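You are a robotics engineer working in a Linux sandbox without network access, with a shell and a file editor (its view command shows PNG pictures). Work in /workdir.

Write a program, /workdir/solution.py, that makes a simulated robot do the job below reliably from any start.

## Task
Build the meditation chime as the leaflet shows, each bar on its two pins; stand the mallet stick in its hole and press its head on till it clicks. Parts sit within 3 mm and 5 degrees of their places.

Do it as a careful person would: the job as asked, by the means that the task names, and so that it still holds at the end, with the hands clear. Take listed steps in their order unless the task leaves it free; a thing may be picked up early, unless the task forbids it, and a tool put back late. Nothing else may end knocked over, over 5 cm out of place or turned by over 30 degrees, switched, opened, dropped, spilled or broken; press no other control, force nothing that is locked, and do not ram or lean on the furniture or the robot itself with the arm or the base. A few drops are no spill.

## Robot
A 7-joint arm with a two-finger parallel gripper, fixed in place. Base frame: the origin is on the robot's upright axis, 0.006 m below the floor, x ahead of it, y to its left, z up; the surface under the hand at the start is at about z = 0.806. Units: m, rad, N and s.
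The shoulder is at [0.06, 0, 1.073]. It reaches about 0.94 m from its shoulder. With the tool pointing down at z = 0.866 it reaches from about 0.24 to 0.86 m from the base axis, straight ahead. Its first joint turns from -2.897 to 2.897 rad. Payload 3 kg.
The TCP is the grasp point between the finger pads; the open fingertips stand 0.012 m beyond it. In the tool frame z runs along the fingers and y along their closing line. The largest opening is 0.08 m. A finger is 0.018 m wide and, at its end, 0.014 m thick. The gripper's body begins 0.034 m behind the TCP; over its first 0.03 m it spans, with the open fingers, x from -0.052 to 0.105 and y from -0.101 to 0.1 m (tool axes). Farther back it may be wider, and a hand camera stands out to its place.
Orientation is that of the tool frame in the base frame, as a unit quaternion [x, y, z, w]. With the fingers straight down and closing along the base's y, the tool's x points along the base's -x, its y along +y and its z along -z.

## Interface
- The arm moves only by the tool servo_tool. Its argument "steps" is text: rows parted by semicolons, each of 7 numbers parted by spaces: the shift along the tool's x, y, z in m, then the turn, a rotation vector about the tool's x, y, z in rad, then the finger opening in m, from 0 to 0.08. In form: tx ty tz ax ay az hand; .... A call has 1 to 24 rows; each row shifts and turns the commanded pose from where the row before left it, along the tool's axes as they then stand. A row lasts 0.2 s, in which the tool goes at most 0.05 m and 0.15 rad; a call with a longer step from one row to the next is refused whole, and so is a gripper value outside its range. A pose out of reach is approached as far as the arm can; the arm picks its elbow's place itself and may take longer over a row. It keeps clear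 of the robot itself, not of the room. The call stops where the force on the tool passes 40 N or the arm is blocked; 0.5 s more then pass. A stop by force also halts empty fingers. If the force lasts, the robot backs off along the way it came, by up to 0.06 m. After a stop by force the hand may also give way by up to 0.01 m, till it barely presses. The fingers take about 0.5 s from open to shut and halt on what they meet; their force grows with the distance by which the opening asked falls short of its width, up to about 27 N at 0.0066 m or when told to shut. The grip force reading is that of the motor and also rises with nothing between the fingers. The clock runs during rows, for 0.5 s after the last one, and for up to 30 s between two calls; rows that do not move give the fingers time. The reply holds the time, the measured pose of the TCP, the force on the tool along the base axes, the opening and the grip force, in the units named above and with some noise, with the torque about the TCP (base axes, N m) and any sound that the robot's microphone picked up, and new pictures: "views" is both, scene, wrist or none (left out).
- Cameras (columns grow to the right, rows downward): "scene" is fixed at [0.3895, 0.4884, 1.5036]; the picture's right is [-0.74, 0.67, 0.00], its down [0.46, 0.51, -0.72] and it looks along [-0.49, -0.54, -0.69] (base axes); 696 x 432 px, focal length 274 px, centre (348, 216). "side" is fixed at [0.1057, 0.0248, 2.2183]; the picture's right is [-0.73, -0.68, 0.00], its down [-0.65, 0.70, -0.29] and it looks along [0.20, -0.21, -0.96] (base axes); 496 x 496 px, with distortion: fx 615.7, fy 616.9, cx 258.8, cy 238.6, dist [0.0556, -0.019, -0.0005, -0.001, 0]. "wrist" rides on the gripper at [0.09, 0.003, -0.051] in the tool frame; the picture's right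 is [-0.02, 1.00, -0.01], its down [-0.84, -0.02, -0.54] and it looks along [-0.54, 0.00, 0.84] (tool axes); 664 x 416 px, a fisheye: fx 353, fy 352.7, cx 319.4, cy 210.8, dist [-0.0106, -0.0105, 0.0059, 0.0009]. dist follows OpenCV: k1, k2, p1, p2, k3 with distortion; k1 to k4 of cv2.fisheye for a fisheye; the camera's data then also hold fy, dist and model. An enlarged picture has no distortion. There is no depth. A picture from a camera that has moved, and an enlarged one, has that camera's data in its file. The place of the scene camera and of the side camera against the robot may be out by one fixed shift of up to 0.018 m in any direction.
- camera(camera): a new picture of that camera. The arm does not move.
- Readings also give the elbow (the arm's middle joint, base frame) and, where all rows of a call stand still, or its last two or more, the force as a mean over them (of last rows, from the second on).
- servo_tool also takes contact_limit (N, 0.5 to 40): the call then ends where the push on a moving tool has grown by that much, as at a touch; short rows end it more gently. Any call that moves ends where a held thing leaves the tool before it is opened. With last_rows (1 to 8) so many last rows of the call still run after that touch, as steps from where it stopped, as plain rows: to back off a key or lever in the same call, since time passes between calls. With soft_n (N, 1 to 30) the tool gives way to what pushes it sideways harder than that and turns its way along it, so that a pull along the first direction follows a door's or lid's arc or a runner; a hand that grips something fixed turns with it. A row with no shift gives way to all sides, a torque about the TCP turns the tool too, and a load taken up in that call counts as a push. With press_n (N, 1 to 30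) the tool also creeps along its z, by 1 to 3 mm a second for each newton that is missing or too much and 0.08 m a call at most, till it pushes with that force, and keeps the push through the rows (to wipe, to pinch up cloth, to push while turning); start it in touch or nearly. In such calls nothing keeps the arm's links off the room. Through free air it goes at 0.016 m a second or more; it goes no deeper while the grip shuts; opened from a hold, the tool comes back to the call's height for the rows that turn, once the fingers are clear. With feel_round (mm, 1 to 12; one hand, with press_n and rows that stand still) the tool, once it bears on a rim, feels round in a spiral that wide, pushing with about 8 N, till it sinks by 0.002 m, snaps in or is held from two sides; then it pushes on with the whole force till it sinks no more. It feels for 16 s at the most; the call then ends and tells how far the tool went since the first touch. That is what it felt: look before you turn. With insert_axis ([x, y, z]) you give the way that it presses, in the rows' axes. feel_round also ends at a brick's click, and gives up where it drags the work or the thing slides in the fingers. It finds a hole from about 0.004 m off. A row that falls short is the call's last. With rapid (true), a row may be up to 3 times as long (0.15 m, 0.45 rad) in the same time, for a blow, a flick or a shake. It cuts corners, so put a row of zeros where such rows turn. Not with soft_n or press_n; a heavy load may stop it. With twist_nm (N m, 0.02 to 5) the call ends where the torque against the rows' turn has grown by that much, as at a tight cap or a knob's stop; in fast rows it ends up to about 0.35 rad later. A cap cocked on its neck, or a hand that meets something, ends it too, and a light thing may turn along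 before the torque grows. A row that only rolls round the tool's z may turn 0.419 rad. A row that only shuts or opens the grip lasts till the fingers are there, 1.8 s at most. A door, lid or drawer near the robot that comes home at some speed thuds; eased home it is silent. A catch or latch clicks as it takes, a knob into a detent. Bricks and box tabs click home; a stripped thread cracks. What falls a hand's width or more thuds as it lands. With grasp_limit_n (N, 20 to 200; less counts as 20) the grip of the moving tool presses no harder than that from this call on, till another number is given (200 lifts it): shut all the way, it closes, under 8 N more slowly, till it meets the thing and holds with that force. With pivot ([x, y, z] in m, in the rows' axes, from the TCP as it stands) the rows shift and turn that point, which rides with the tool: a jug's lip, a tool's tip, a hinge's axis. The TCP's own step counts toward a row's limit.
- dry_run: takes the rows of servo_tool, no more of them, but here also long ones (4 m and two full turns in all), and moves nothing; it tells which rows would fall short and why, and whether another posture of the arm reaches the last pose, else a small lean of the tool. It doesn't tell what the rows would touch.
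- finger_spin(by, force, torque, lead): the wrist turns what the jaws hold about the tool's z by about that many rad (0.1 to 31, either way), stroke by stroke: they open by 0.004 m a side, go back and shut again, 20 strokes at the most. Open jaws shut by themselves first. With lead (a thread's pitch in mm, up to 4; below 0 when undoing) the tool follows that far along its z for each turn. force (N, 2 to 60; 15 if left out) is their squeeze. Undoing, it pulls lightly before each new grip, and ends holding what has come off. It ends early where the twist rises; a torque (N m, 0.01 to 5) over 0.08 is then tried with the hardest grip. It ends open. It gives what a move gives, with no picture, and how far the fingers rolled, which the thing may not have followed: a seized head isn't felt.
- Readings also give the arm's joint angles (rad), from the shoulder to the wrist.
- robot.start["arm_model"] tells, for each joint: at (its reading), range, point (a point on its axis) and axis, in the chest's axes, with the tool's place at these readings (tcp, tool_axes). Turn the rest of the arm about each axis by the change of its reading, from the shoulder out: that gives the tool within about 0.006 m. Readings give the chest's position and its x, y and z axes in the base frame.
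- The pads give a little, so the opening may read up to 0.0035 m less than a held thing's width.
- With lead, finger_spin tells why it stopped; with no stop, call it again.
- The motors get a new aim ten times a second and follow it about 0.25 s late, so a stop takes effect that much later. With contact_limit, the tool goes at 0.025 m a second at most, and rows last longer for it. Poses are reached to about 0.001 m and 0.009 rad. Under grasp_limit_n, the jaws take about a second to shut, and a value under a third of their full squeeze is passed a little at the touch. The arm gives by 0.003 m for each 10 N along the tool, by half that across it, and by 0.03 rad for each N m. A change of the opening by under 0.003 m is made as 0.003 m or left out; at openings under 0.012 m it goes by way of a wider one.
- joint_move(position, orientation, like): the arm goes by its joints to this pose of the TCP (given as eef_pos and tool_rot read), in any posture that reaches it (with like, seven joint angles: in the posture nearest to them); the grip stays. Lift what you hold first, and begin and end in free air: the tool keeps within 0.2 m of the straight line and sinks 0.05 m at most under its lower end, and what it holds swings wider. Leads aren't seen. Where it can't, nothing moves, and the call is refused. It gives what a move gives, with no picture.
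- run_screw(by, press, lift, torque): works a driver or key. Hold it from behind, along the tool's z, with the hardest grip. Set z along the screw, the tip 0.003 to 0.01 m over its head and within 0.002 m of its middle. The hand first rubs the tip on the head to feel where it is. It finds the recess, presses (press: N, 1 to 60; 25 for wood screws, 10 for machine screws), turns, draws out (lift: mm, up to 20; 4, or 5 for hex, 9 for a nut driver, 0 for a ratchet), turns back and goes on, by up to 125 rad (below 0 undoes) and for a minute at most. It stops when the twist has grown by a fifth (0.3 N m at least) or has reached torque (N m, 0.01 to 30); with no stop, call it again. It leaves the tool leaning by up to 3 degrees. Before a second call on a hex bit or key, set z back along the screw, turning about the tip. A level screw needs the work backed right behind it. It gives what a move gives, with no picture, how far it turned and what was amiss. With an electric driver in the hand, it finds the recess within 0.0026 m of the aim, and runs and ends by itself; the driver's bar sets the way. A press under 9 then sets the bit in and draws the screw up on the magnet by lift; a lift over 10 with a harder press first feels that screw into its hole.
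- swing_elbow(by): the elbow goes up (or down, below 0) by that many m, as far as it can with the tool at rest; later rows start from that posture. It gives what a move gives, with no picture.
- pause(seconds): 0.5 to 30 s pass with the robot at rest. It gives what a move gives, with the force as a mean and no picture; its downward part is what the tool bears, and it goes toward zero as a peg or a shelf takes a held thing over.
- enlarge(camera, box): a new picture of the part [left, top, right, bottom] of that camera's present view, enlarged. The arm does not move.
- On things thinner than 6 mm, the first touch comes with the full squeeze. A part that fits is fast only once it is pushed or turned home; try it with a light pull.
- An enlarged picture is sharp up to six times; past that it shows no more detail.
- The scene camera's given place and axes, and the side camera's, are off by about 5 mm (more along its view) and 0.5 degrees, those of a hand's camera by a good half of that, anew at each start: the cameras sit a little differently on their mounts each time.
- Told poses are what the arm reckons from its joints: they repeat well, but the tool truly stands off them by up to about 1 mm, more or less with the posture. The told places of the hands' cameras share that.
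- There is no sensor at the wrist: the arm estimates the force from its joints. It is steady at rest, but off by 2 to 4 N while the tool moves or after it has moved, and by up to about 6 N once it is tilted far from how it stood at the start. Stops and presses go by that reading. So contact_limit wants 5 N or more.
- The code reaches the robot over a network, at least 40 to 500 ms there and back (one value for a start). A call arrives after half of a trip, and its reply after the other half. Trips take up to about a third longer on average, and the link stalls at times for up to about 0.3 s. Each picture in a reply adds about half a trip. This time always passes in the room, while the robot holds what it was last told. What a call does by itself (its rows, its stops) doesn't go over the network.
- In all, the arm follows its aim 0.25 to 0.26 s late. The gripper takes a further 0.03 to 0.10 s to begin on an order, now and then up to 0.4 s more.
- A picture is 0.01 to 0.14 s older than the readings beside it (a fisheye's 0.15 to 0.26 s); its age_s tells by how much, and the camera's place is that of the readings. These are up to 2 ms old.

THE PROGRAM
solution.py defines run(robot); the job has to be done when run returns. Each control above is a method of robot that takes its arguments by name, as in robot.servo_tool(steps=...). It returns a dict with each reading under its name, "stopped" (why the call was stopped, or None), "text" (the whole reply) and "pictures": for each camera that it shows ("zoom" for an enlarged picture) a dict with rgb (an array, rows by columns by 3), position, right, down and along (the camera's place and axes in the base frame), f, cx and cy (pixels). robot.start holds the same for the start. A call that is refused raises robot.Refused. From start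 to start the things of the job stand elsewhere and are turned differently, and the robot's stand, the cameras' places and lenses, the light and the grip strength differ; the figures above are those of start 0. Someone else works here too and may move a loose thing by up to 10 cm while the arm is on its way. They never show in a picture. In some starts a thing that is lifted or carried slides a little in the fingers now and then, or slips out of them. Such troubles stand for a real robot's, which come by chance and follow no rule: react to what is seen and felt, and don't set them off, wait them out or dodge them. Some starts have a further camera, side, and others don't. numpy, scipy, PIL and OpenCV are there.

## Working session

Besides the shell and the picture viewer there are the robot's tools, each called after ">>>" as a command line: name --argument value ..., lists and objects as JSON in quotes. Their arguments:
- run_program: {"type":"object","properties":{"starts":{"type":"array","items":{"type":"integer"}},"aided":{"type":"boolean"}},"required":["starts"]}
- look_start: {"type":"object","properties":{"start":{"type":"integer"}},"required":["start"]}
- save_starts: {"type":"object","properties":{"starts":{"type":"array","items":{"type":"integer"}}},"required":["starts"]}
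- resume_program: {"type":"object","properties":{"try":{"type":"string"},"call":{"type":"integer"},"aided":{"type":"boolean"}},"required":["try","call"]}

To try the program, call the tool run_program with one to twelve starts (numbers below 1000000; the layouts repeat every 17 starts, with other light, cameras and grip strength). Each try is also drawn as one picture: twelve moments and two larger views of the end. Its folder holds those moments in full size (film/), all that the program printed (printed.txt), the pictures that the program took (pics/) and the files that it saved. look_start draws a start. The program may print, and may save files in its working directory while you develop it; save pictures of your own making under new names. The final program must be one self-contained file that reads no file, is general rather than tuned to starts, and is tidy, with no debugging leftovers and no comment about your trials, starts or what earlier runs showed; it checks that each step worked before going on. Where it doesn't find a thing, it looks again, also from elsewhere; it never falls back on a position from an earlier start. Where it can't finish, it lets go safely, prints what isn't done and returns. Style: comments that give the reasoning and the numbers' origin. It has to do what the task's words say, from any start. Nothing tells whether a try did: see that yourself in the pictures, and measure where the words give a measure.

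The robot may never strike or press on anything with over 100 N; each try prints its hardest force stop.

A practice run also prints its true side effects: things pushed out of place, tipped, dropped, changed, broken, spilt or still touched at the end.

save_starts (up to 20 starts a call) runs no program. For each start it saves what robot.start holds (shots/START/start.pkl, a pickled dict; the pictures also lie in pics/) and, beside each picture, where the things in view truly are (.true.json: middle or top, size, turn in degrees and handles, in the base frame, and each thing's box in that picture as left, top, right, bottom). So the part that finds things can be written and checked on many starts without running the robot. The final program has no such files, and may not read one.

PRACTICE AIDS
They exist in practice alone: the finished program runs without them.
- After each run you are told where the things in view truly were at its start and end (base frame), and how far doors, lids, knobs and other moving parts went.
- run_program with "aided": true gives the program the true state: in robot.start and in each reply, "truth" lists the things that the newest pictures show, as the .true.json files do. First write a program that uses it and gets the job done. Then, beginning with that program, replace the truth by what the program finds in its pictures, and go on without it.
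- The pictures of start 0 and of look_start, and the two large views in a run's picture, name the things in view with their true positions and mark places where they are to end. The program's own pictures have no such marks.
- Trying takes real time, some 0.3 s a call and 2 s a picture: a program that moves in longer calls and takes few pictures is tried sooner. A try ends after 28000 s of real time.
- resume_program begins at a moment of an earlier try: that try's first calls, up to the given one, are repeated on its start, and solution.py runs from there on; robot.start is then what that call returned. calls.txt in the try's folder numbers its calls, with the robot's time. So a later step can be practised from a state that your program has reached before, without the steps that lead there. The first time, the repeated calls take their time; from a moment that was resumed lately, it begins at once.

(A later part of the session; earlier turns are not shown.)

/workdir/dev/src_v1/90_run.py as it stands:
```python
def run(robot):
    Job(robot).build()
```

```bash
cd /workdir && cat src/70_job.py src/90_run.py; cat build.sh
```

```text
# ---------------------------------------------------------------------------
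# The job
# ---------------------------------------------------------------------------

# Where to aim, in mm along the tool's x and y, at each try to seat a part. The second try
# only measures anew. Pegs and holes catch from 1.5 mm off, and the camera knows x least.
NUDGES = ((0, 0), (0, 0), (1.8, 0), (-1.8, 0), (0, 1.5), (0, -1.5), (3.6, 0), (-3.6, 0))
MOST_STEPS = 24     # looks, picks and placings for one part, before it is given up


class Job(Bench):
    def __init__(self, robot):
        super().__init__(robot)
        self.goal = self.arm.tool   # the tool pose that the present step is after
        self.base_moved = False
        self.clearings = {}         # where the bridges lay: level felt to set a part down on
        self.stick_views = []

    # -- where things belong --

    def seat(self, part):
        if part in self.bridges:
            first, last = np.array(DOWELS) * (1, 2 * self.bridges.index(part) - 1)
            place, yaw = (*(first + last) / 2, BRIDGE_HEIGHT), heading(last - first)
        elif part in self.bars:
            along = FIRST_PIN + PITCH * self.bars.index(part)
            place, yaw = (along, 0, BRIDGE_HEIGHT + FELT_HEIGHT + BAR_THICKNESS), np.pi / 2
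        elif part is self.stick:
            place, yaw = (STICK_HOLE, 0, STICK_LENGTH - HOLE_DEPTH), 0
        else:
            # The stick can lean by 2 degrees in its hole. The head meets it where it is, but should end upright.
            stick = self.stick.pose if self.held else self.seat(self.stick)
            return stick @ pose(UP * (HEAD_FLAT - SOCKET_DEPTH) * self.mm)
        return self.base.pose @ pose(np.array(place) * self.mm, (0, 0, yaw))

    def overlap(self, part):
        """How far a part slides over its pegs or into its hole."""
        if part.turns:
            return (DOWEL_HEIGHT if part in self.bridges else PIN_HEIGHT - FELT_HEIGHT) * self.mm
        return (HOLE_DEPTH if part is self.stick else SOCKET_DEPTH) * self.mm

    def off_seat(self, part):
        """How far the part's middle is from its place, and by what angle it is out."""
        offset = inverse(self.seat(part)) @ part.pose
        shift = carry(offset, part.centre) - part.centre
        tilt, askew = np.linalg.norm(offset[:2, 2]) * (part is not self.head), offset[1, 0] * bool(part.turns)
        return shift, np.hypot(tilt, askew)

    def on_seat(self, part, mm=3, degrees=5):
        """By default, within what the task allows."""
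        shift, angle = self.off_seat(part)
        mm == 3 and note("on seat?", part.name, shift * 1000, angle * 57.3)  #dev
        return np.linalg.norm(shift) < mm * MM and angle < np.radians(degrees)

    # -- measuring --

    def refit(self, part, views, slack=AS_IT_LAY, **options):
        before = part.pose  #dev
        seen = fit([part], views, self.allowed(part, slack), self.others(part), **options)
        note("refit", part.name, seen, difference(before, part.pose) * 1000, truth_error(part))  #dev
        return seen

    def confirm(self, part, views, **options):
        """Refine a loose part's pose; the newest view mustn't show that it is gone."""
        seen = self.refit(part, views, **options)
        if min(seen, support([part], views[-1:], self.others(part), if_hidden=1.0)) < SEEN:
            self.lose(part)
            raise Setback(f"the {part.name} isn't where it was")

    def confirm_chime(self, views):
        before = self.base.pose
        self.fit_chime(views)
        # Close over the base, the load hides and shades much of it.
        seen = support(self.built, views[-1:], self.others(*self.built), if_hidden=1.0)
        note("chime", seen, difference(before, self.base.pose) * 1000, truth_error(self.base))  #dev
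        if seen < 0.45:
            place_parts(self.built, before)
            self.base_moved = True
            raise Setback("the base isn't where it was")

    def measure_load(self, view):
        """Find where the held part sits in the fingers, in which it may have slid or turned."""
        part, tool = self.held, self.arm.tool
        # The pads' groove centres the stick, which the camera sees too nearly end-on to tell.
        slack = (3, 1, 2, 20, 50, 10) if part.turns else (0.3, 0.3, 3, 30, 30, 1)
        slides = itertools.product(both_ways(0.1, 0.25), (0, 5 * MM), both_ways(*[5 * MM] * bool(part.turns)))
        starts = [tool @ pose((x, 0, z), (0, turn, 0)) @ self.in_hand for turn, z, x in slides][1:]
        starts += [part.turned((roll, 0, 0)) for roll in (0.4, -0.4, np.pi / 2) if part in self.bars]
        seen = self.refit(part, [view], slack)
        if seen < 0.8:
            part.pose = tool @ self.in_hand
            seen = self.refit(part, [view], slack, reach=5, starts=starts)
        if seen > SEEN:
            self.in_hand = inverse(tool) @ part.pose
        part.pose = tool @ self.in_hand
        note("in hand", self.in_hand[:3, 3] * 1000, self.in_hand[:3, 2] * 1000)  #dev
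        return seen > SEEN

    # -- picking up --

    def grasps(self, part):
        round_about = heading(part.pose[2, :2]) + np.arange(48) * np.pi / 24
        if part is self.stick:
            # By the top end, which then shows above the pads and still ends 20 mm short of the palm.
            return point_grasps(part, (0, 0, -18 * MM), 2 * SHAFT_RADIUS * self.mm, round_about[::4], ((30, 0), (12, 0)))
        if part is self.head:
            # In a tight corner the hand may stand off centre; the nearer finger then slides the head over.
            plays = [(16, 0)] + [(8 + 2 * abs(aside), aside) for aside in both_ways(3, 6, 12, 18)]
            return point_grasps(part, (0, 0, 0), 2 * HEAD_RADIUS * self.mm, round_about, plays)
        if part in self.bars:
            # Held deeper, a bar would be off its pins when the fingers stop over its neighbour.
            return beam_grasps(part, 7.3 * self.mm)
        if part.pose[2, 2] > 0.7:
            return beam_grasps(part, 15 * self.mm)
        # On its side, a bridge is taken by its two middle pins: the hand can lean far only about that line.
        return point_grasps(part, UP * 15 * self.mm, (PITCH + 3.8) * self.mm, (np.pi / 2, -np.pi / 2), [(10, 0)])

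    def pick(self, part):
        """Take the part and lift it, or only make room for that."""
        self.arm.opening = WIDE
        views = []
        if not part.turns or self.lost_at[part]:
            views = self.views_round(part)
            self.confirm(part, views, slack=ANYHOW, reach=5, starts=self.leanings(part))
        grasp, _ = Planner(self, part).plan(self.grasps(part))
        self.goal = part.pose @ grasp.hold
        self.travel(self.arm.drawn_in(withdrawn(self.goal, 0.1)))
        views.append(self.camera.view())
        self.confirm(part, views, reach=5)
        if part is self.head:
            way = socket_way(part, views, self.others(part), self.mm)
            part.pose = pose(part.place, unit(np.cross(way, UP)) * np.arccos(-way[2]))

        grasp, slide = Planner(self, part).plan(self.grasps(part))
        if slide:
            self.slide(*slide)
            part.pose = pose(slide.way) @ part.pose
            return
        self.goal, self.arm.opening = part.pose @ grasp.hold, grasp.opening
        skin = part.skin()
        top = skin[np.linalg.norm(skin[:, :2] - self.goal[:2, 3], axis=1) < 0.03, 2].max()
        depth = top - carry(self.goal, fingertips(grasp.opening))[:, 2].min()
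        self.travel(self.arm.drawn_in(withdrawn(self.goal, 0.08)))
        if not self.move(withdrawn(self.goal, depth + 10 * MM), step=0.005, contact_limit=TOUCH):
            raise Blocked("something is in the hand's way")
        views.append(self.camera.view())
        self.confirm(part, views)
        self.goal = part.pose @ grasp.hold
        self.feel_down(withdrawn(self.goal, depth + 5 * MM))
        # Only resting on its flat is the head known to be square enough for the stick.
        tipped = part is self.head and part.pose[2, 2] < 0.99
        self.take(part, grasp)
        if tipped:
            self.lay_down()

    def feel_down(self, hover):
        """Go from the hover to the goal; the tips may meet what the part lies on a little early."""
        if self.arm.settle(hover):
            self.arm.shift((self.goal - hover)[:3, 3], step=CREEP, contact_limit=TOUCH)
        note("at grasp", difference(self.goal, self.arm.tool) * 1000, self.arm.force, self.arm.gap * 1000)  #dev
        if np.linalg.norm((self.goal - self.arm.tool)[:3, 3]) > 4 * MM:
            raise Blocked("something is in the hand's way")

    def take(self, part, grasp):
        self.arm.grip(0)
        note("gripped", self.arm.gap * 1000, grasp.width * 1000, self.arm.reply["finger_force"], self.arm.force)  #dev
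        if not -4 * MM < self.arm.gap - grasp.width < 3 * MM:
            self.arm.grip(grasp.opening)
            raise Blocked(f"the fingers missed the {part.name}")
        if part in self.bridges:
            self.clearings.setdefault(part, levelled(part.pose, part.bottom))
        self.held, self.in_hand = part, self.squared_up(part)
        # The head may lie close under the end of a bar; the stick has to leave its holder straight.
        way_out = [withdrawn(self.arm.aim, up) if part is self.head else raised(self.arm.aim, up) for up in (0.02, 0.035)]
        self.move(*map(self.arm.drawn_in, way_out), step=0.01)

    def squared_up(self, part):
        """Its pose in the fingers: the closing pads centre a part and turn it parallel to themselves."""
        in_hand = inverse(self.arm.tool) @ part.pose
        axes, closing, grooves = in_hand[:3, :3], np.array([0, 1, 0]), UP * 4 * MM
        if part.turns:
            side = axes[:, abs(axes[1]).argmax()]
            turn = np.cross(side * np.sign(side[1]), closing)
        else:
            turn = np.cross(closing, axes[:, 2]) * axes[1, 2] * (part is self.stick)
        in_hand = pose(grooves, turn) @ pose(-grooves) @ in_hand
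        return pose(-carry(in_hand, part.centre) * closing) @ in_hand

    def slide(self, touch, way, force=6):
        """Set the shut fingertips on a part and draw it along under them."""
        self.goal, self.arm.opening = touch, 0
        self.travel(raised(touch, 0.03))
        touched = not self.move(raised(touch, -8 * MM), step=CREEP, contact_limit=TOUCH)
        note("touch", touched, (self.arm.tool - touch)[:3, 3] * 1000, way * 1000)  #dev
        if self.arm.tool[2, 3] > touch[2, 3] + 7 * MM:
            raise Blocked("something is in the hand's way")
        if not touched or force > TOUCH:
            self.arm.press(force)
        self.arm.shift(way, step=0.002, press_n=min(force, TOUCH))
        self.arm.shift(UP * 0.03)
        self.arm.opening = WIDE
        self.move(self.arm.drawn_in(raised(self.arm.aim, 0.07)))

    # -- putting down --

    def spins(self, count):
        return [pose(turn=(0, 0, angle)) for angle in np.linspace(0, 2 * np.pi, count, endpoint=False)]

    def release_height(self, part, opening):
        """A finger doesn't fit between two seated bars, so a bar slides down its pins from there."""
        if part not in self.bars or not set(self.built) & set(self.bars):
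            return 0.0
        return 2 * MM - carry(inverse(self.in_hand), fingertips(opening))[:, 2].min()

    def place(self, part):
        """Lower the held part onto its seat and let go; False if it won't go on as it is held."""
        planner, overlap, views = Planner(self, part), self.overlap(part), []
        opening = self.arm.gap + (5 if part.turns else 16) * MM

        def tool_for(height, spin):
            return self.seat(part) @ pose(UP * height) @ spin @ inverse(self.in_hand)

        def cost(spin):
            # A bar has to be on its pins, past their points, before the fingers open.
            above = self.release_height(part, opening)
            unfit = above > overlap - 2 * MM or part.turns and abs(self.in_hand[1, 1]) < np.cos(0.25)
            return np.inf if unfit else planner.cost(tool_for(above + MM, spin), opening)

        def look():
            views[1:] = [self.camera.view()]
            measured = self.measure_load(views[-1])
            self.confirm_chime(views)
            if part is self.head:
                self.refit(self.stick, self.stick_views + views)
            return measured

        spin = min(self.spins(part.turns or 12), key=cost)
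        note("place cost", cost(spin))  #dev
        if cost(spin) > HOPELESS:
            return False
        self.goal = tool_for(0, spin)
        self.travel(self.arm.drawn_in(pose(self.first_look(part)) @ tool_for(overlap, spin)))
        if not look():
            return False
        for nudge in NUDGES:
            self.move(tool_for(overlap + 0.025, spin), tool_for(overlap + 0.008, spin), step=0.02)
            self.arm.correct_aim()
            if not look() or cost(spin) > HOPELESS:
                return False
            nudge = pose(turn=(0, 0, heading(self.arm.tool[:3, 1]) + np.pi / 2))[:3, :2] @ nudge * MM
            if self.arm.settle(pose(nudge) @ tool_for(overlap + 0.004, spin)):
                above = self.release_height(part, opening)
                self.lower(part, overlap + 0.004 - above)
                if part is self.head and self.press_on(part) or look() and self.is_on(part, above):
                    self.let_go(opening)
                    part.pose = self.seat(part)
                    return True
            self.move(raised(self.arm.aim, overlap), step=0.01)
        return False

    def first_look(self, part):
        """Where the load waits, from over its seat, so that it doesn't hide the pegs."""
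        if part in self.bridges:
            return (self.base.place - self.seat(part)[:3, 3]) * (1, 1, 0) + UP * 0.07
        if part in self.bars:
            return UP * 0.035 - 0.025 * self.base.pose[:3, 0]
        return UP * 0.05

    def lower(self, part, distance):
        down = -self.seat(part)[:3, 2]
        # What can be set right down is lowered till it touches.
        farther = 12 * MM if not part.turns else 2 * MM if distance > self.overlap(part) else 0
        self.arm.sounds = ""
        self.move(pose(down * (distance + farther)) @ self.arm.aim, step=CREEP, contact_limit=TOUCH)
        note("lowered", self.off_seat(part)[0] * 1000, self.arm.force)  #dev

    def press_on(self, head):
        """Press the head on till it clicks, and stand the mallet upright; False if there is no click."""
        down = -self.stick.pose[:3, 2] @ self.arm.tool[:3, :3]
        # A push fit takes 5 to 25 N. The first, light push only lets the stick's end find the socket.
        for force in (12, 20, 30, 30):
            self.arm.press(force, insert_axis=down.tolist())
            self.track_load()
            note("head press", force, self.off_seat(head)[0] * 1000, self.arm.force, self.arm.sounds)  #dev
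            if "snap" in self.arm.sounds or "click" in self.arm.sounds:
                self.move(pose((self.seat(self.stick)[:3, 3] - head.place) * (1, 1, 0)) @ self.arm.aim, step=0.002)
                return True
            if not self.is_on(head):
                break
        return False

    def is_on(self, part, above=0.0):
        """Whether the held part has gone over its pegs or into its hole, rather than onto their ends or rim."""
        shift, angle = self.off_seat(part)
        note("is on?", shift * 1000, above * 1000, angle * 57.3)  #dev
        if part.turns:
            # Caught on the point of one pin, a bar is at least 3 degrees out.
            return np.linalg.norm(shift - UP * above) < 2.5 * MM and abs(part.pose[2, 0]) < np.radians(2)
        return shift[2] < 9.5 * MM and np.linalg.norm(shift[:2]) < 6 * MM and angle < np.radians(8)

    def let_go(self, opening):
        self.held = None
        self.arm.grip(opening)
        at = self.arm.aim
        self.move(withdrawn(at, 0.02), withdrawn(at, 0.035), step=0.015)
        self.arm.opening = WIDE
        self.move(self.arm.drawn_in(withdrawn(at, 0.1)))

    def lay_down(self):
        """Set the load down where the bridges lay, as nearly upright as the hand can turn it there."""
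        part, opening = self.held, self.arm.gap + 16 * MM
        planner, options = Planner(self, part), []
        clearings = list(self.clearings.values())
        clearings.insert(0, pose(np.mean(clearings, axis=0)[:3, 3], clearings[0][:3, :3]))
        for clearing, spin in itertools.product(clearings, self.spins(2 if part in self.bridges else 8)):
            polar = self.arm.to_polar(clearing @ spin @ inverse(self.in_hand))
            upright = np.linalg.norm(polar[4:])
            for lean in np.unique(np.minimum(upright, (0, 0.2, 0.3, 0.4, 0.5, 0.6, 0.8))):
                tool = self.arm.from_polar(np.r_[polar[:4], unit(polar[4:]) * lean])
                part.pose = tool @ self.in_hand
                tool = pose(clearing[:3, 3] - (*part.middle[:2], part.bottom)) @ tool
                cost = planner.cost(tool, opening) + 3 * planner.rubbing(tool @ self.in_hand) - 100 * lean
                options.append((cost + 50 * np.linalg.norm((clearing - clearings[0])[:3, 3]), tool))
        self.goal = min(options, key=lambda option: option[0])[1]
        note("lay down", min(o[0] for o in options), (self.goal @ self.in_hand)[2, :3] * 10)  #dev
        self.travel(raised(self.goal, 0.025))
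        self.move(raised(self.goal, -MM), step=CREEP, contact_limit=TOUCH)
        self.let_go(opening)

    # -- checking --

    def is_seated(self, part, views):
        """Judge by these views or, if they leave doubt, by closer ones from two sides."""
        expected = part.pose
        if part.turns and self.refit(part, views) > 0.85 and self.on_seat(part):
            return True
        part.pose = expected
        views = self.views_round(part)
        if part is self.stick:
            self.stick_views = views
        hung_up = [raised(at, self.overlap(part) / 2) for at in self.leanings(part)[:8]]
        self.confirm(part, views, slack=(5, 5, 8, 50, 50, 50), reach=5,
                     starts=[raised(expected, self.overlap(part)), *hung_up])
        return self.on_seat(part)

    def push_home(self, part):
        """Ease a part down and over to its place with the shut fingertips; a loose head wants a firm push."""
        planner = Planner(self, part)
        yaws = heading(part.pose[:3, 0]) + np.arange(0, 6, np.pi if part.turns else np.pi / 4)
        touch = min((by_fingertips(part.top, yaw) for yaw in yaws), key=lambda tool: planner.cost(tool, 0))
        way = self.seat(part)[:3, 3] - part.place
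        self.slide(touch, way * (1, 1, 0), 30 if part is self.head and way[2] < -2 * MM else 10)
        part.pose = self.seat(part)

    # -- the whole --

    def add_to_chime(self, part):
        """The dowels place a bridge, and the felts level a bar, more exactly than the camera measures."""
        if part in self.bridges:
            part.pose = self.seat(part)
        elif part in self.bars:
            part.pose = self.seat(part) @ levelled(inverse(self.seat(part)) @ part.pose, 0)
        self.built.append(part)

    def install(self, part):
        """Work on one part, whatever happens to it on the way, till it is seen on its seat."""
        note("=====", part.name)  #dev
        remedies = itertools.cycle([self.push_home] * (part is not self.stick) + [self.pick] * (part is not self.head))
        for _ in range(MOST_STEPS):
            try:
                if self.base_moved:
                    self.seek_base()
                    self.base_moved, self.stick_views = False, []
                if part.pose is None:
                    self.seek(part)
                if self.held and not self.place(part):
                    self.lay_down()
                if not self.on_seat(part, mm=20, degrees=15):
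                    self.pick(part)
                elif self.is_seated(part, [self.camera.view()]):
                    return self.add_to_chime(part)
                else:
                    next(remedies)(part)
            except (Setback, self.arm.robot.Refused) as setback:
                note("SETBACK", setback)  #dev
                if isinstance(setback, (Blocked, self.arm.robot.Refused)):
                    self.snags.append(self.goal)
                self.arm.move(self.arm.drawn_in(raised(self.arm.aim, 0.04)), step=0.015)
        raise Setback(f"the {part.name} couldn't be fitted")

    def review(self, parts):
        """Look the chime over from two sides, and see again to any of these parts that doesn't sit right."""
        note("===== review")  #dev
        views = [self.camera.view() for turn in (-1.2, 1.2) if self.stand_over(self.base.place, 0.28, turn, 0)]
        self.fit_chime(views)
        doubtful = [part for part in parts if self.refit(part, views) < SEEN or not self.on_seat(part)]
        self.base_moved = len(doubtful) > len(parts) / 2
        for part in doubtful:
            self.built.remove(part)
            self.install(part)

    def build(self):
        self.survey()
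        self.bridges.sort(key=lambda bridge: np.inf if bridge.pose is None else np.linalg.norm(bridge.place - self.base.place))
        for part in (*self.bridges, *self.bars, self.stick, self.head):
            self.install(part)
        self.review([*self.bars, self.head])

    def withdraw(self):
        """Set down whatever is still held, and take the open hand well clear."""
        with contextlib.suppress(Setback, self.arm.robot.Refused):
            if self.held:
                self.lay_down()
        with contextlib.suppress(Setback, self.arm.robot.Refused):
            self.arm.opening = 0 if self.held else WIDE
            height = max(0, self.level + 0.33 - self.arm.aim[2, 3])
            self.move(self.arm.drawn_in(raised(self.arm.aim, height)))


def run(robot):
    job = Job(robot)
    try:
        job.build()
        print("The chime is built, and the mallet stands in its hole with its head on.")
    except (Setback, robot.Refused) as setback:
        missing = [part.name for part in job.parts if part not in job.built]
        print(f"Stopped: {setback}. Not in place: {', '.join(missing) or 'nothing, but the last check is missing'}.")
    finally:
        job.withdraw()
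#!/bin/bash
cd /workdir
if [ "$1" = final ]; then cat src/[0-9]*.py | grep -v '#dev$' > solution.py
else cat src/[0-9]*.py dev/hook.py > solution.py; fi
python3 -m py_compile solution.py && wc -l solution.py
```

```bash
cd /workdir && cat dev/hook.py; cat S; cat dev/w.py; cat dev/rp.py; cat dev/x_drop.py; cat dev/ed.py; ls runs | tail -20; df -h . | tail -1
```

```text
# ---- dev hook ----
import pickle, time, traceback, os
_LOG=[]; _CALLS=[]; _TRUTH={}; _STATE={'n':0,'pic':0,'t':0}
def _fmt(x):
    if isinstance(x,(float,np.floating)): return f'{x:.2f}'
    if isinstance(x,np.ndarray): return '['+' '.join(f'{v:.1f}' for v in x.ravel())+']'
    return str(x)
def note(*a):
    _LOG.append(f"c{_STATE['n']} p{_STATE['pic']} t{_STATE['t']:.0f} "+' '.join(_fmt(x) for x in a))
def truth_error(part):
    T=_STATE.get('truth_all')
    if not T: return ''
    key={'bridge':'pin bridge','stick':'mallet stick','head':'mallet head','base':'chime base'}.get(part.name,'chime bar')
    c=carry(part.pose,(part.corners.min(0)+part.corners.max(0))/2)
    L=[c-t['centre'] for t in T if t['name']==key and 'centre' in t]
    return 'truth err '+_fmt(min(L,key=np.linalg.norm)*1000) if L else ''
class _Spy:
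    def __init__(s,robot): s.r=robot; s.start=robot.start; s.Refused=robot.Refused; _STATE['truth_all']=list(robot.start.get('truth',[]))
    def __getattr__(s,name):
        def call(**kw):
            try: r=getattr(s.r,name)(**kw)
            except s.Refused as e:
                note('REFUSED',name,e); _CALLS.append((name,kw,str(e))); raise
            _STATE['n']+=1; _STATE['t']=r.get('time',_STATE['t'])
            if r.get('pictures'): _STATE['pic']+=1
            if r.get('truth'): _STATE['truth_all']=(list(r['truth'])+_STATE['truth_all'])[:400]
            q=dict(r); q['pictures']={k:{a:b for a,b in v.items() if a!='rgb'} for k,v in (r.get('pictures') or {}).items()}
            _CALLS.append((name,kw,q))
            extra={k:v for k,v in r.items() if k not in ('stopped','text','time','eef_pos','tool_rot','force','moment','finger_gap','finger_force','joint angles','elbow','chest position','chest axes','pictures','truth','taken') and 'mean' not in k and 'joints allow' not in k and 'times;' not in k and 'stopped in' not in k and 'stops so' not in k}
            if (extra and name!='swing_elbow') or (r.get('stopped') and 'as was asked' not in r['stopped']): note('  >',name,r.get('stopped'),extra,r.get('force'),r.get('finger_gap'))
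            return r
        return call
_run=run
def run(robot):
    t0=time.process_time()
    try: _run(_Spy(robot))
    except Exception:
        note(traceback.format_exc()); print(traceback.format_exc()[-120:])
    note('cpu',time.process_time()-t0)
    if not os.environ.get('REPLAY'):
        open('log.txt','w').write('\n'.join(_LOG)+'\n')
        st=dict(robot.start); st['pictures']={k:v for k,v in st['pictures'].items() if k=='wrist'}
        pickle.dump((st,_CALLS),open('calls.pkl','wb'))
#!/usr/bin/env python3
# S run... : one line per part
import sys,re
for r in sys.argv[1:]:
    out='#'+r
    for l in open(f'/workdir/runs/{r}/log.txt'):
        w=l.split()
        if len(w)<4 or not re.match(r'c\d+$',w[0]): continue
        p,m=w[1],' '.join(w[3:])
        if m.startswith('====='): out+=f'\n{p} {w[4]}:'
        elif m.startswith('SETBACK'): out+=f' !{p}:'+re.sub(r"the |out of fingers|something is in|where it was",'',m[8:].replace('the ',''))[:26].strip()
        elif m.startswith('spotted') and ':' in out: out+=f' {w[4][:3]}'+('?' if 'False' in m else '+')
        elif m.startswith('touch T') or m.startswith('touch F'): out+=f' slide{p}'
        elif m.startswith('plan'): plan=float(w[4])
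        elif m.startswith('gripped'): out+=f' g{plan:.0f}'
        elif m.startswith('lowered'): out+=' L'
        elif m.startswith('lay down'): out+=f' lay{p}'
        elif m.startswith('socket') and float(w[4])>6: out+=f' sock{w[4][:-3]}/{w[5][:-3]}'
        elif m.startswith('head press'): out+=f' P{w[5]}'
        elif m.startswith('on seat'):
            v=[float(x) for x in re.search(r'\[(.*)\]',m)[1].split()]; out+=f' ={sum(x*x for x in v)**.5:.1f}'
        elif m.startswith('>') and 'snap' not in m and 'left the tool' not in m: out+=f' >{p}:'+re.sub(r'servo_tool|stopped in row \d+:|the |None','',m[2:]).strip()[:42]
        elif re.match('FAILED|REFUSED|Traceback',m): out+=f' {p} '+m[:80]
    print(out)
"""world(run) -> Job (current source) with the saved state, and its views (1-based)"""
exec(open('/workdir/dev/replay.py').read())
for f in sorted(glob.glob('/workdir/src/[0-9]*.py'))+['/workdir/dev/hook.py']: exec(compile(open(f).read(),f,'exec'))
def world(run):
    d=pickle.load(open(f'/workdir/v/{run}.pkl','rb')); j=Job(Replay('/workdir/runs/'+run))
    j.resize(d['mm']/MM); j.level=d['level']; j.clutter=d['clutter']; j.boards=d.get('boards',j.boards); j.camera.mount_error=d['mount_error']
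    for p,q in zip(j.parts,d['poses']): p.pose=q
    V=[None]
    for x in d['V']:
        v=View(x,d['mount_error'],make_hand(x['gap'],x['tool'])); v.__dict__.update({k:x.get(k) for k in ('tool','gap','poses','in_hand','truth','built','held')}); V.append(v)
    return j,V
def at(j,v):
    for p,q in zip(j.parts,v.poses): p.pose=q
    _STATE['truth_all']=v.truth
    if v.built: j.built=[j.parts[k] for k in v.built]; j.held=v.held and j.parts[v.held]; j.in_hand=v.in_hand; j.arm.tool=j.arm.aim=v.tool; j.arm.gap=v.gap
def draw(view,parts,others=(),box=None,S=460):
    im=view.rgb[...,::-1].copy(); x,y,w=box or (0,0,len(im)); im=cv2.resize(im[y:y+w,x:x+w],(S,S),interpolation=cv2.INTER_CUBIC if w<S else cv2.INTER_AREA)
    for p in parts:
        if p.pose is None: continue
        P,T,_=visible_outline([p],view,[o for o in (*parts,*others) if o is not p and o.pose is not None])
        if not len(P): continue
        P=carry(p.pose,P); ww=nearest_edges(view,P,T@p.pose[:3,:3].T,0.4*MM,p.tint)[2]
        for q,k in zip((view.project(P)+.5-(x,y))*S/w-.5,ww): cv2.circle(im,(int(q[0]*16),int(q[1]*16)),12,(0,255,0) if k>0.25 else (255,0,255),-1,cv2.LINE_AA,4)
    return im
def sheet(ims,n,out='/workdir/v/a.png'):
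    while len(ims)%n: ims.append(ims[0]*0)
    cv2.imwrite(out,np.vstack([np.hstack(ims[i:i+n]) for i in range(0,len(ims),n)]))
def log(): 
    print('\n'.join(l.split(' ',3)[3] for l in _LOG)); _LOG.clear()
"""rp(run, stop) -> Job replayed with the run's own program"""
exec(open('/workdir/dev/replay.py').read())
def rp(run,stop=10**9,src=None):
    run='/workdir/runs/'+run; G={}; exec(compile(open(src or run+'/solution.py').read(),'sol','exec'),G)
    r=Replay(run,stop); j=G['Job'](G['_Spy'](r)); V=[]
    old=j.camera.enlarge
    def enl(box):
        v=old(box); v.tool=j.arm.tool; v.gap=j.arm.gap; v.poses=[p.pose for p in j.parts]; v.in_hand=j.in_hand; v.built=[j.parts.index(p) for p in j.built]; v.held=j.held and j.parts.index(j.held); v.truth=r.C[r.i-1][2].get('truth'); V.append(G["copy"].copy(v)); V[-1].light=None; return v
    j.camera.enlarge=enl
    try: j.build()
    except (End,G['Setback']) as e: print('ended',e)
    return G,j,V
def save(run):
    G,j,V=rp(run,int(os.environ.get('STOP',10**9)))
    pickle.dump(dict(mm=j.mm,level=j.level,clutter=j.clutter,boards=j.boards,mount_error=j.camera.mount_error,poses=[p.pose for p in j.parts],
        V=[dict(rgb=v.rgb,f=v.f,cx=v.centre[0]+.5,cy=v.centre[1]+.5,position=v.told[:3,3],right=v.told[:3,0],down=v.told[:3,1],along=v.told[:3,2],tool=v.tool,gap=v.gap,poses=v.poses,in_hand=v.in_hand,built=v.built,held=v.held,truth=v.truth) for v in V]),open(f'/workdir/v/{run}.pkl','wb'))
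if __name__=='__main__':
    for r in sys.argv[1:]: save(r)

_travel=Bench.travel; _move=Arm.move
def _tr(self,target):
    h=self.held
    if h and DROPS.get(h.name.split()[-1],0)>_N[h] and not getattr(self,'_laying',0):
        _N[h]+=1; self.arm._drop=_R.uniform(*SPAN)
    _travel(self,target)
def _mv(self,*targets,**o):
    f=getattr(self,'_drop',None)
    if f is None: return _move(self,*targets,**o)
    self._drop=None; path=[self.aim]
    for t in targets[:2]: path+=self.between(path[-1],t,.045,.14)
    path=path[1:]; k=min(int(f*len(path)),17); a,b=path[:k+1],(path[k+1:k+3] or [path[k]])
    r=self.rows(a); self.aim=a[-1]; self.opening=min(WIDE,self.gap+.012); r+=';'+self.rows(b+[b[-1]]); self.aim=b[-1]
    self.read(self.robot.servo_tool(steps=r))
    if self.reply['stopped']: self.aim=self.tool
    self.grip(0); note('DROP',f); return False
Bench.travel=_tr; Arm.move=_mv; _N=collections.Counter()
def _build(self):
    global _R
    _R=np.random.default_rng(SEED+int(abs(self.arm.tool[:3,3].sum())*1e4))
    self.survey()
    self.bridges.sort(key=lambda bridge: np.linalg.norm(bridge.place - self.base.place))
    for part in PARTS(self):
        try: self.install(part)
        except Setback as e:
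            note('FAILED',e)
            if part not in self.bars: raise
            if self.held: self.lay_down()
    print('missing',[p.name for p in PARTS(self) if p not in self.built])
Job.build=_build
MOST_STEPS=10; SEED=0; SPAN=(.1,.9)
DROPS={'bar':1}; PARTS=lambda s:(*s.bridges,*s.bars)
def sub(p,*pairs):
    p='/workdir/src/'+p; s=open(p).read()
    for a,b in zip(pairs[::2],pairs[1::2]):
        assert a in s,(p,a); s=s.replace(a,b)
    open(p,'w').write(s)
def between(p,a,b,new):
    p='/workdir/src/'+p; s=open(p).read(); i=s.index(a); j=s.index(b,i+1) if b else len(s)
    open(p,'w').write(s[:i]+new+s[j:])
010_start0
010_start1
010_start12
010_start2
010_start3
010_start5
010_start6
010_start9
011_start5
012_start0
012_start1
013_start11
013_start5
014_start11
014_start5
015_start3
015_start6
016_start10
016_start7
016_start8
/dev/vda        252G  5.6G   76G   7% /
```

```bash
cd /workdir && ./build.sh
```

```text
1853 solution.py
```

>>> run_program --starts '[2,9,12,14]' --aided true

```text
start 2: the program ran to its end; ended at 636 s after 374 calls; force stops 0; side effects: none; picture: runs/017_start2/film.png
truly, at the start (base frame, m): chime base middle [0.355, 0.349, 0.833], turned -4.0 degrees; pin bridge middle [0.327, 0.547, 0.833], turned -7.0 degrees; pin bridge middle [0.313, 0.598, 0.833], turned 1.0 degrees; chime bar middle [0.63, 0.344, 0.83], turned -22.0 degrees; chime bar middle [0.07, 0.375, 0.83], turned -13.0 degrees; chime bar middle [0.126, 0.398, 0.83], turned -5.0 degrees; chime bar middle [0.785, 0.328, 0.83], turned 4.0 degrees; chime bar middle [-0.072, 0.362, 0.83], turned 6.0 degrees; chime bar middle [-0.011, 0.362, 0.83], turned 18.0 degrees; chime bar middle [0.716, 0.353, 0.83], turned -172.0 degrees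; chime bar middle [0.583, 0.355, 0.83], turned 147.0 degrees; mallet stick middle [0.522, 0.565, 0.89], turned -68.0 degrees; mallet head middle [0.055, 0.651, 0.82], turned -43.0 degrees; bridge board middle [0.324, 0.566, 0.822], turned -2.0 degrees; bar board middle [0.675, 0.342, 0.817], turned 0.0 degrees
truly, at the end (base frame, m): chime base middle [0.355, 0.349, 0.833], turned -4.0 degrees; pin bridge middle [0.339, 0.315, 0.862], turned -1.0 degrees; pin bridge middle [0.345, 0.385, 0.862], turned -8.0 degrees; chime bar middle [0.224, 0.359, 0.869], turned -4.0 degrees; chime bar middle [0.259, 0.355, 0.869], turned -4.0 degrees; chime bar middle [0.292, 0.353, 0.869], turned -4.0 degrees; chime bar middle [0.325, 0.351, 0.869], turned -4.0 degrees; chime bar middle [0.359, 0.349, 0.869], turned -4.0 degrees; chime bar middle [0.393, 0.346, 0.869], turned -4.0 degrees; chime bar middle [0.427, 0.344, 0.869], turned 176.0 degrees; chime bar middle [0.46, 0.341, 0.869], turned 176.0 degrees; mallet stick middle [0.498, 0.339, 0.893], turned -72.0 degrees; mallet head middle [0.498, 0.339, 0.969], turned -72.0 degrees; bar board middle [0.675, 0.342, 0.817], turned 0.0 degrees; bridge board middle [0.324, 0.566, 0.822], turned -2.0 degrees
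truly, parts that move: add key slides from 0 (shut) to 2 (open) mm: -0 at the start, -0 to -0 on the way, -0 at the end; middle bench drawer slides from 0 (shut) to 360 (open) mm: 0 at the start, 0 to 0 on the way, 0 at the end; start key slides from 0 (shut) to 2 (open) mm: -0 at the start, -0 to -0 on the way, -0 at the end; clear key slides from 0 (shut) to 2 (open) mm: -0 at the start, -0 to -0 on the way, -0 at the end; mat spray trigger turns from 0 (shut) to 20 (open) degrees: -0 at the start, -0 to -0 on the way, -0 at the end
The chime is built, and the mallet stands in its hole with its head on.

start 9: the program ran to its end; ended at 1276 s after 601 calls; force stops 0; side effects: ch board b tipped; ch board a was pushed out of place; ch board b was pushed out of place; picture: runs/017_start9/film.png
truly, at the start (base frame, m): chime base middle [0.375, 0.104, 0.822], turned -93.0 degrees; pin bridge middle [0.597, 0.159, 0.823], turned 79.0 degrees; pin bridge middle [0.632, 0.138, 0.823], turned 79.0 degrees; chime bar middle [0.404, -0.2, 0.818], turned -83.0 degrees; chime bar middle [0.414, 0.4, 0.818], turned 85.0 degrees; chime bar middle [0.397, -0.159, 0.818], turned -92.0 degrees; chime bar middle [0.411, -0.321, 0.818], turned 101.0 degrees; chime bar middle [0.422, 0.502, 0.818], turned -102.0 degrees; chime bar middle [0.408, 0.321, 0.818], turned -108.0 degrees; chime bar middle [0.387, -0.267, 0.818], turned -101.0 degrees; chime bar middle [0.4, 0.456, 0.818], turned -80.0 degrees; mallet stick middle [0.618, -0.043, 0.879], turned 122.0 degrees; mallet head middle [0.538, 0.161, 0.81], turned -82.0 degrees; bridge board middle [0.621, 0.149, 0.812], turned -92.0 degrees; chime leaflet middle [0.804, 0.094, 0.931], turned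 -91.0 degrees; mat spray trigger middle [0.752, -0.229, 0.979], turned to -0.0 degrees (shut 0.0, open 20.0)
truly, at the end (base frame, m): chime base middle [0.375, 0.104, 0.822], turned -93.0 degrees; pin bridge middle [0.342, 0.119, 0.851], turned 90.0 degrees; pin bridge middle [0.41, 0.114, 0.851], turned 83.0 degrees; chime bar middle [0.383, 0.231, 0.857], turned -95.0 degrees; chime bar middle [0.381, 0.199, 0.857], turned 86.0 degrees; chime bar middle [0.38, 0.161, 0.866], turned -87.0 degrees; chime bar middle [0.377, 0.133, 0.857], turned 85.0 degrees; chime bar middle [0.376, 0.099, 0.857], turned -94.0 degrees; chime bar middle [0.374, 0.068, 0.857], turned -94.0 degrees; chime bar middle [0.371, 0.035, 0.857], turned -93.0 degrees; chime bar middle [0.369, 0.002, 0.857], turned -93.0 degrees; mallet stick middle [0.423, -0.122, 0.804], turned 76.0 degrees; mallet head middle [0.538, 0.161, 0.81], turned -82.0 degrees; bar board middle [0.499, 0.085, 0.857], turned -147.0 degrees; bar board middle [0.36, -0.119, 0.833], turned 88.0 degrees; bridge board middle [0.624, 0.149, 0.812], turned -92.0 degrees
truly, parts that move: mat spray trigger turns from 0 (shut) to 20 (open) degrees: -0 at the start, -0 to -0 on the way, -0 at the end; middle bench drawer slides from 0 (shut) to 360 (open) mm: 0 at the start, 0 to 0 on the way, 0 at the end; add key slides from 0 (shut) to 2 (open) mm: -0 at the start, -0 to -0 on the way, -0 at the end; start key slides from 0 (shut) to 2 (open) mm: -0 at the start, -0 to -0 on the way, -0 at the end; clear key slides from 0 (shut) to 2 (open) mm: -0 at the start, -0 to -0 on the way, -0 at the end
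Stopped: the stick couldn't be fitted. Not in place: stick, head.

start 12: the program ran to its end; ended at 701 s after 389 calls; force stops 0; side effects: none; picture: runs/017_start12/film.png
truly, at the start (base frame, m): chime base middle [0.427, 0.402, 0.814], turned -33.0 degrees; pin bridge middle [0.555, 0.534, 0.815], turned 131.0 degrees; pin bridge middle [0.572, 0.576, 0.815], turned 127.0 degrees; chime bar middle [0.252, 0.56, 0.811], turned -47.0 degrees; chime bar middle [0.192, 0.595, 0.811], turned 146.0 degrees; chime bar middle [0.147, 0.683, 0.811], turned 141.0 degrees; chime bar middle [0.631, 0.156, 0.811], turned -69.0 degrees; chime bar middle [0.698, 0.068, 0.811], turned -55.0 degrees; chime bar middle [0.597, 0.21, 0.811], turned -38.0 degrees; chime bar middle [0.673, 0.133, 0.811], turned -68.0 degrees; chime bar middle [0.165, 0.638, 0.811], turned 132.0 degrees; mallet stick middle [0.698, 0.398, 0.871], turned 146.0 degrees; mallet head middle [0.562, 0.423, 0.802], turned -91.0 degrees; bar board middle [0.657, 0.133, 0.799], turned -55.0 degrees
truly, at the end (base frame, m): chime base middle [0.426, 0.402, 0.814], turned -33.0 degrees; pin bridge middle [0.397, 0.381, 0.843], turned 150.0 degrees; pin bridge middle [0.434, 0.438, 0.843], turned 143.0 degrees; chime bar middle [0.319, 0.473, 0.849], turned -33.0 degrees; chime bar middle [0.347, 0.455, 0.849], turned 147.0 degrees; chime bar middle [0.374, 0.437, 0.849], turned 147.0 degrees; chime bar middle [0.402, 0.419, 0.849], turned -33.0 degrees; chime bar middle [0.43, 0.401, 0.849], turned -33.0 degrees; chime bar middle [0.457, 0.382, 0.849], turned -33.0 degrees; chime bar middle [0.484, 0.364, 0.849], turned -33.0 degrees; chime bar middle [0.512, 0.346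, 0.849], turned 147.0 degrees; mallet stick middle [0.544, 0.326, 0.874], turned 146.0 degrees; mallet head middle [0.544, 0.326, 0.947], turned -93.0 degrees; bar board middle [0.658, 0.133, 0.799], turned -55.0 degrees; add key middle [0.781, 0.266, 0.849], slid to -0.0 (shut 0.0, open 0.002); bridge board middle [0.574, 0.546, 0.804], turned -47.0 degrees
truly, parts that move: middle bench drawer slides from 0 (shut) to 360 (open) mm: 41.4 at the start, 41.4 to 41.4 on the way, 41.4 at the end; add key slides from 0 (shut) to 2 (open) mm: -0 at the start, -0 to -0 on the way, -0 at the end; start key slides from 0 (shut) to 2 (open) mm: -0 at the start, -0 to -0 on the way, -0 at the end; clear key slides from 0 (shut) to 2 (open) mm: -0 at the start, -0 to -0 on the way, -0 at the end; mat spray trigger turns from 0 (shut) to 20 (open) degrees: -0 at the start, -0 to -0 on the way, -0 at the end
The chime is built, and the mallet stands in its hole with its head on.

start 14: the program ran to its end; ended at 624 s after 385 calls; force stops 0; side effects: none; picture: runs/017_start14/film.png
truly, at the start (base frame, m): chime base middle [0.511, 0.171, 0.815], turned -96.0 degrees; pin bridge middle [0.62, 0.143, 0.815], turned 95.0 degrees; pin bridge middle [0.666, 0.189, 0.815], turned 95.0 degrees; chime bar middle [0.422, 0.471, 0.811], turned 88.0 degrees; chime bar middle [0.518, -0.146, 0.811], turned -79.0 degrees; chime bar middle [0.484, -0.242, 0.811], turned 82.0 degrees; chime bar middle [0.405, 0.392, 0.811], turned -86.0 degrees; chime bar middle [0.433, 0.601, 0.811], turned -96.0 degrees; chime bar middle [0.519, -0.084, 0.811], turned 87.0 degrees; chime bar middle [0.438, 0.527, 0.811], turned -117.0 degrees; chime bar middle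 [0.519, -0.201, 0.811], turned 95.0 degrees; mallet stick middle [0.658, 0.005, 0.871], turned 8.0 degrees; mallet head middle [0.672, 0.487, 0.803], turned -44.0 degrees; bar board middle [0.423, 0.5, 0.799], turned -92.0 degrees
truly, at the end (base frame, m): chime base middle [0.511, 0.171, 0.815], turned -96.0 degrees; pin bridge middle [0.479, 0.186, 0.843], turned 88.0 degrees; pin bridge middle [0.547, 0.18, 0.843], turned 81.0 degrees; chime bar middle [0.524, 0.296, 0.85], turned 84.0 degrees; chime bar middle [0.521, 0.265, 0.85], turned -95.0 degrees; chime bar middle [0.517, 0.232, 0.85], turned 85.0 degrees; chime bar middle [0.515, 0.199, 0.85], turned -96.0 degrees; chime bar middle [0.512, 0.167, 0.85], turned -96.0 degrees; chime bar middle [0.509, 0.134, 0.85], turned 84.0 degrees; chime bar middle [0.505, 0.102, 0.85], turned -95.0 degrees; chime bar middle [0.501, 0.069, 0.85], turned 84.0 degrees; mallet stick middle [0.497, 0.032, 0.874], turned 4.0 degrees; mallet head middle [0.497, 0.032, 0.947], turned -77.0 degrees; bar board middle [0.519, -0.158, 0.799], turned -103.0 degrees; add key middle [0.687, -0.165, 0.85], slid to -0.0 (shut 0.0, open 0.002); bridge board middle [0.669, 0.189, 0.805], turned -87.0 degrees
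truly, parts that move: middle bench drawer slides from 0 (shut) to 360 (open) mm: 0 at the start, 0 to 0 on the way, 0 at the end; add key slides from 0 (shut) to 2 (open) mm: -0 at the start, -0 to -0 on the way, -0 at the end; start key slides from 0 (shut) to 2 (open) mm: -0 at the start, -0 to -0 on the way, -0 at the end; clear key slides from 0 (shut) to 2 (open) mm: -0 at the start, -0 to -0 on the way, -0 at the end; mat spray trigger turns from 0 (shut) to 20 (open) degrees: -0 at the start, -0 to -0 on the way, -0 at the end
The chime is built, and the mallet stands in its hole with its head on.
```

```bash
cd /workdir; ./S 017_start2 017_start9 017_start12 017_start14 | tr '\n' ' ' | sed 's/#/\n#/g' | cut -c1-1500
```

```text
#017_start2 p22 bridge: g5 L =0.7 p28 bridge: g30 L =0.7 p34 red: g2 L =1.3 p40 orange: g2 L =1.1 p46 yellow: g6 L =0.4 p52 green: g12 L =0.7 p58 teal: g2 L =0.3 p64 blue: g2 L =0.8 p70 purple: g2 L =0.6 p76 white: g2 L =0.6 p82 stick: g1 L =2.5 p92 head: g16 L P12 P20 =0.8 p103 review: =0.5 =0.8 =0.2 =0.6 =0.5 =0.4 =0.9 =0.5 =0.3 
#017_start9 p22 bridge: g3 L =0.4 p28 bridge: g17 L =0.6 p34 red: g5 L =0.9 p40 orange: g2 L =0.6 p46 yellow: g2 L =1.1 p52 green: g2 L =0.5 p58 teal: g5 L =0.5 p64 blue: g7 L =0.5 p70 purple: g2 L =0.5 p76 white: g5 L =0.6 p82 stick: g1 !p86:stick slipped sti? sti+ g26 >p93:{'out of reach, approached as far as arm c !p93:arm was stopped on its way L L L !p103:stick isn't sti? sti+ >p108:{'out of reach, approached as far as arm c !p108:arm was stopped on its way >p110:{'out of reach, approached as far as arm c !p110:arm was stopped on its way >p112:{'out of reach, approached as far as arm c !p112:arm was stopped on its way !p114:stick isn't sti? sti+ !p120:stick isn't sti? sti+ !p125:stick isn't sti? sti+ !p130:stick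 isn't sti? sti+ !p135:stick isn't sti? sti+ !p141:stick isn't sti? sti+ g28 !p148:stick slipped hea? hea? sti? sti+ !p153:stick isn't sti? sti+ !p158:stick isn't sti? sti+ !p163:stick isn't sti? sti+ !p168:stick isn't sti? sti+ !p173:stick isn't sti? sti+ !p178:stick isn't sti? sti+ g28 !p185:stick slipped 
#017_start12 p22 bridge: g12 L =0.4 p28 bridge: g25 L =0.5 p34 red: g2 L =0.5 p40 orange: g2 L =0.8 p46 yellow: g6 L =1.1 p52 green: g4 L =0.9 p58 teal: g2 L =2.7 p64 blue: g2 L =0.7 p70 purple: g5 L =0.4 p76 white: g2 L =1.1 p82 stick: g1 L =2.2 p92 head: g10 L P12 P20 =0.9 p103 review: =1.2 =1.0 =1.8 =1.2 =0.9 =0.7 =0.5 =0.5 =0.4 
#017_start14 p22 bridge: g11 L =0.4 p28 bridge: g2 L =0.6 p34 red: g4 L =0.4 p40 orange: g6 L =0.6 p46 yellow: g9 L =0.8 p52 green: g2 L =2.7 p58 teal: g2 L =1.1 p64 blue: g5 L =1.3 p70 purple: g4 L =0.9 p76 white: g2 L =1.3 p82 stick: g1 L =2.0 p92 head: g17 L P12 P20 =0.9 p103 review: =0.7 =1.0 =0.6 =0.8 =0.4 =0.8 =0.9 =1.0 =0.8 
```

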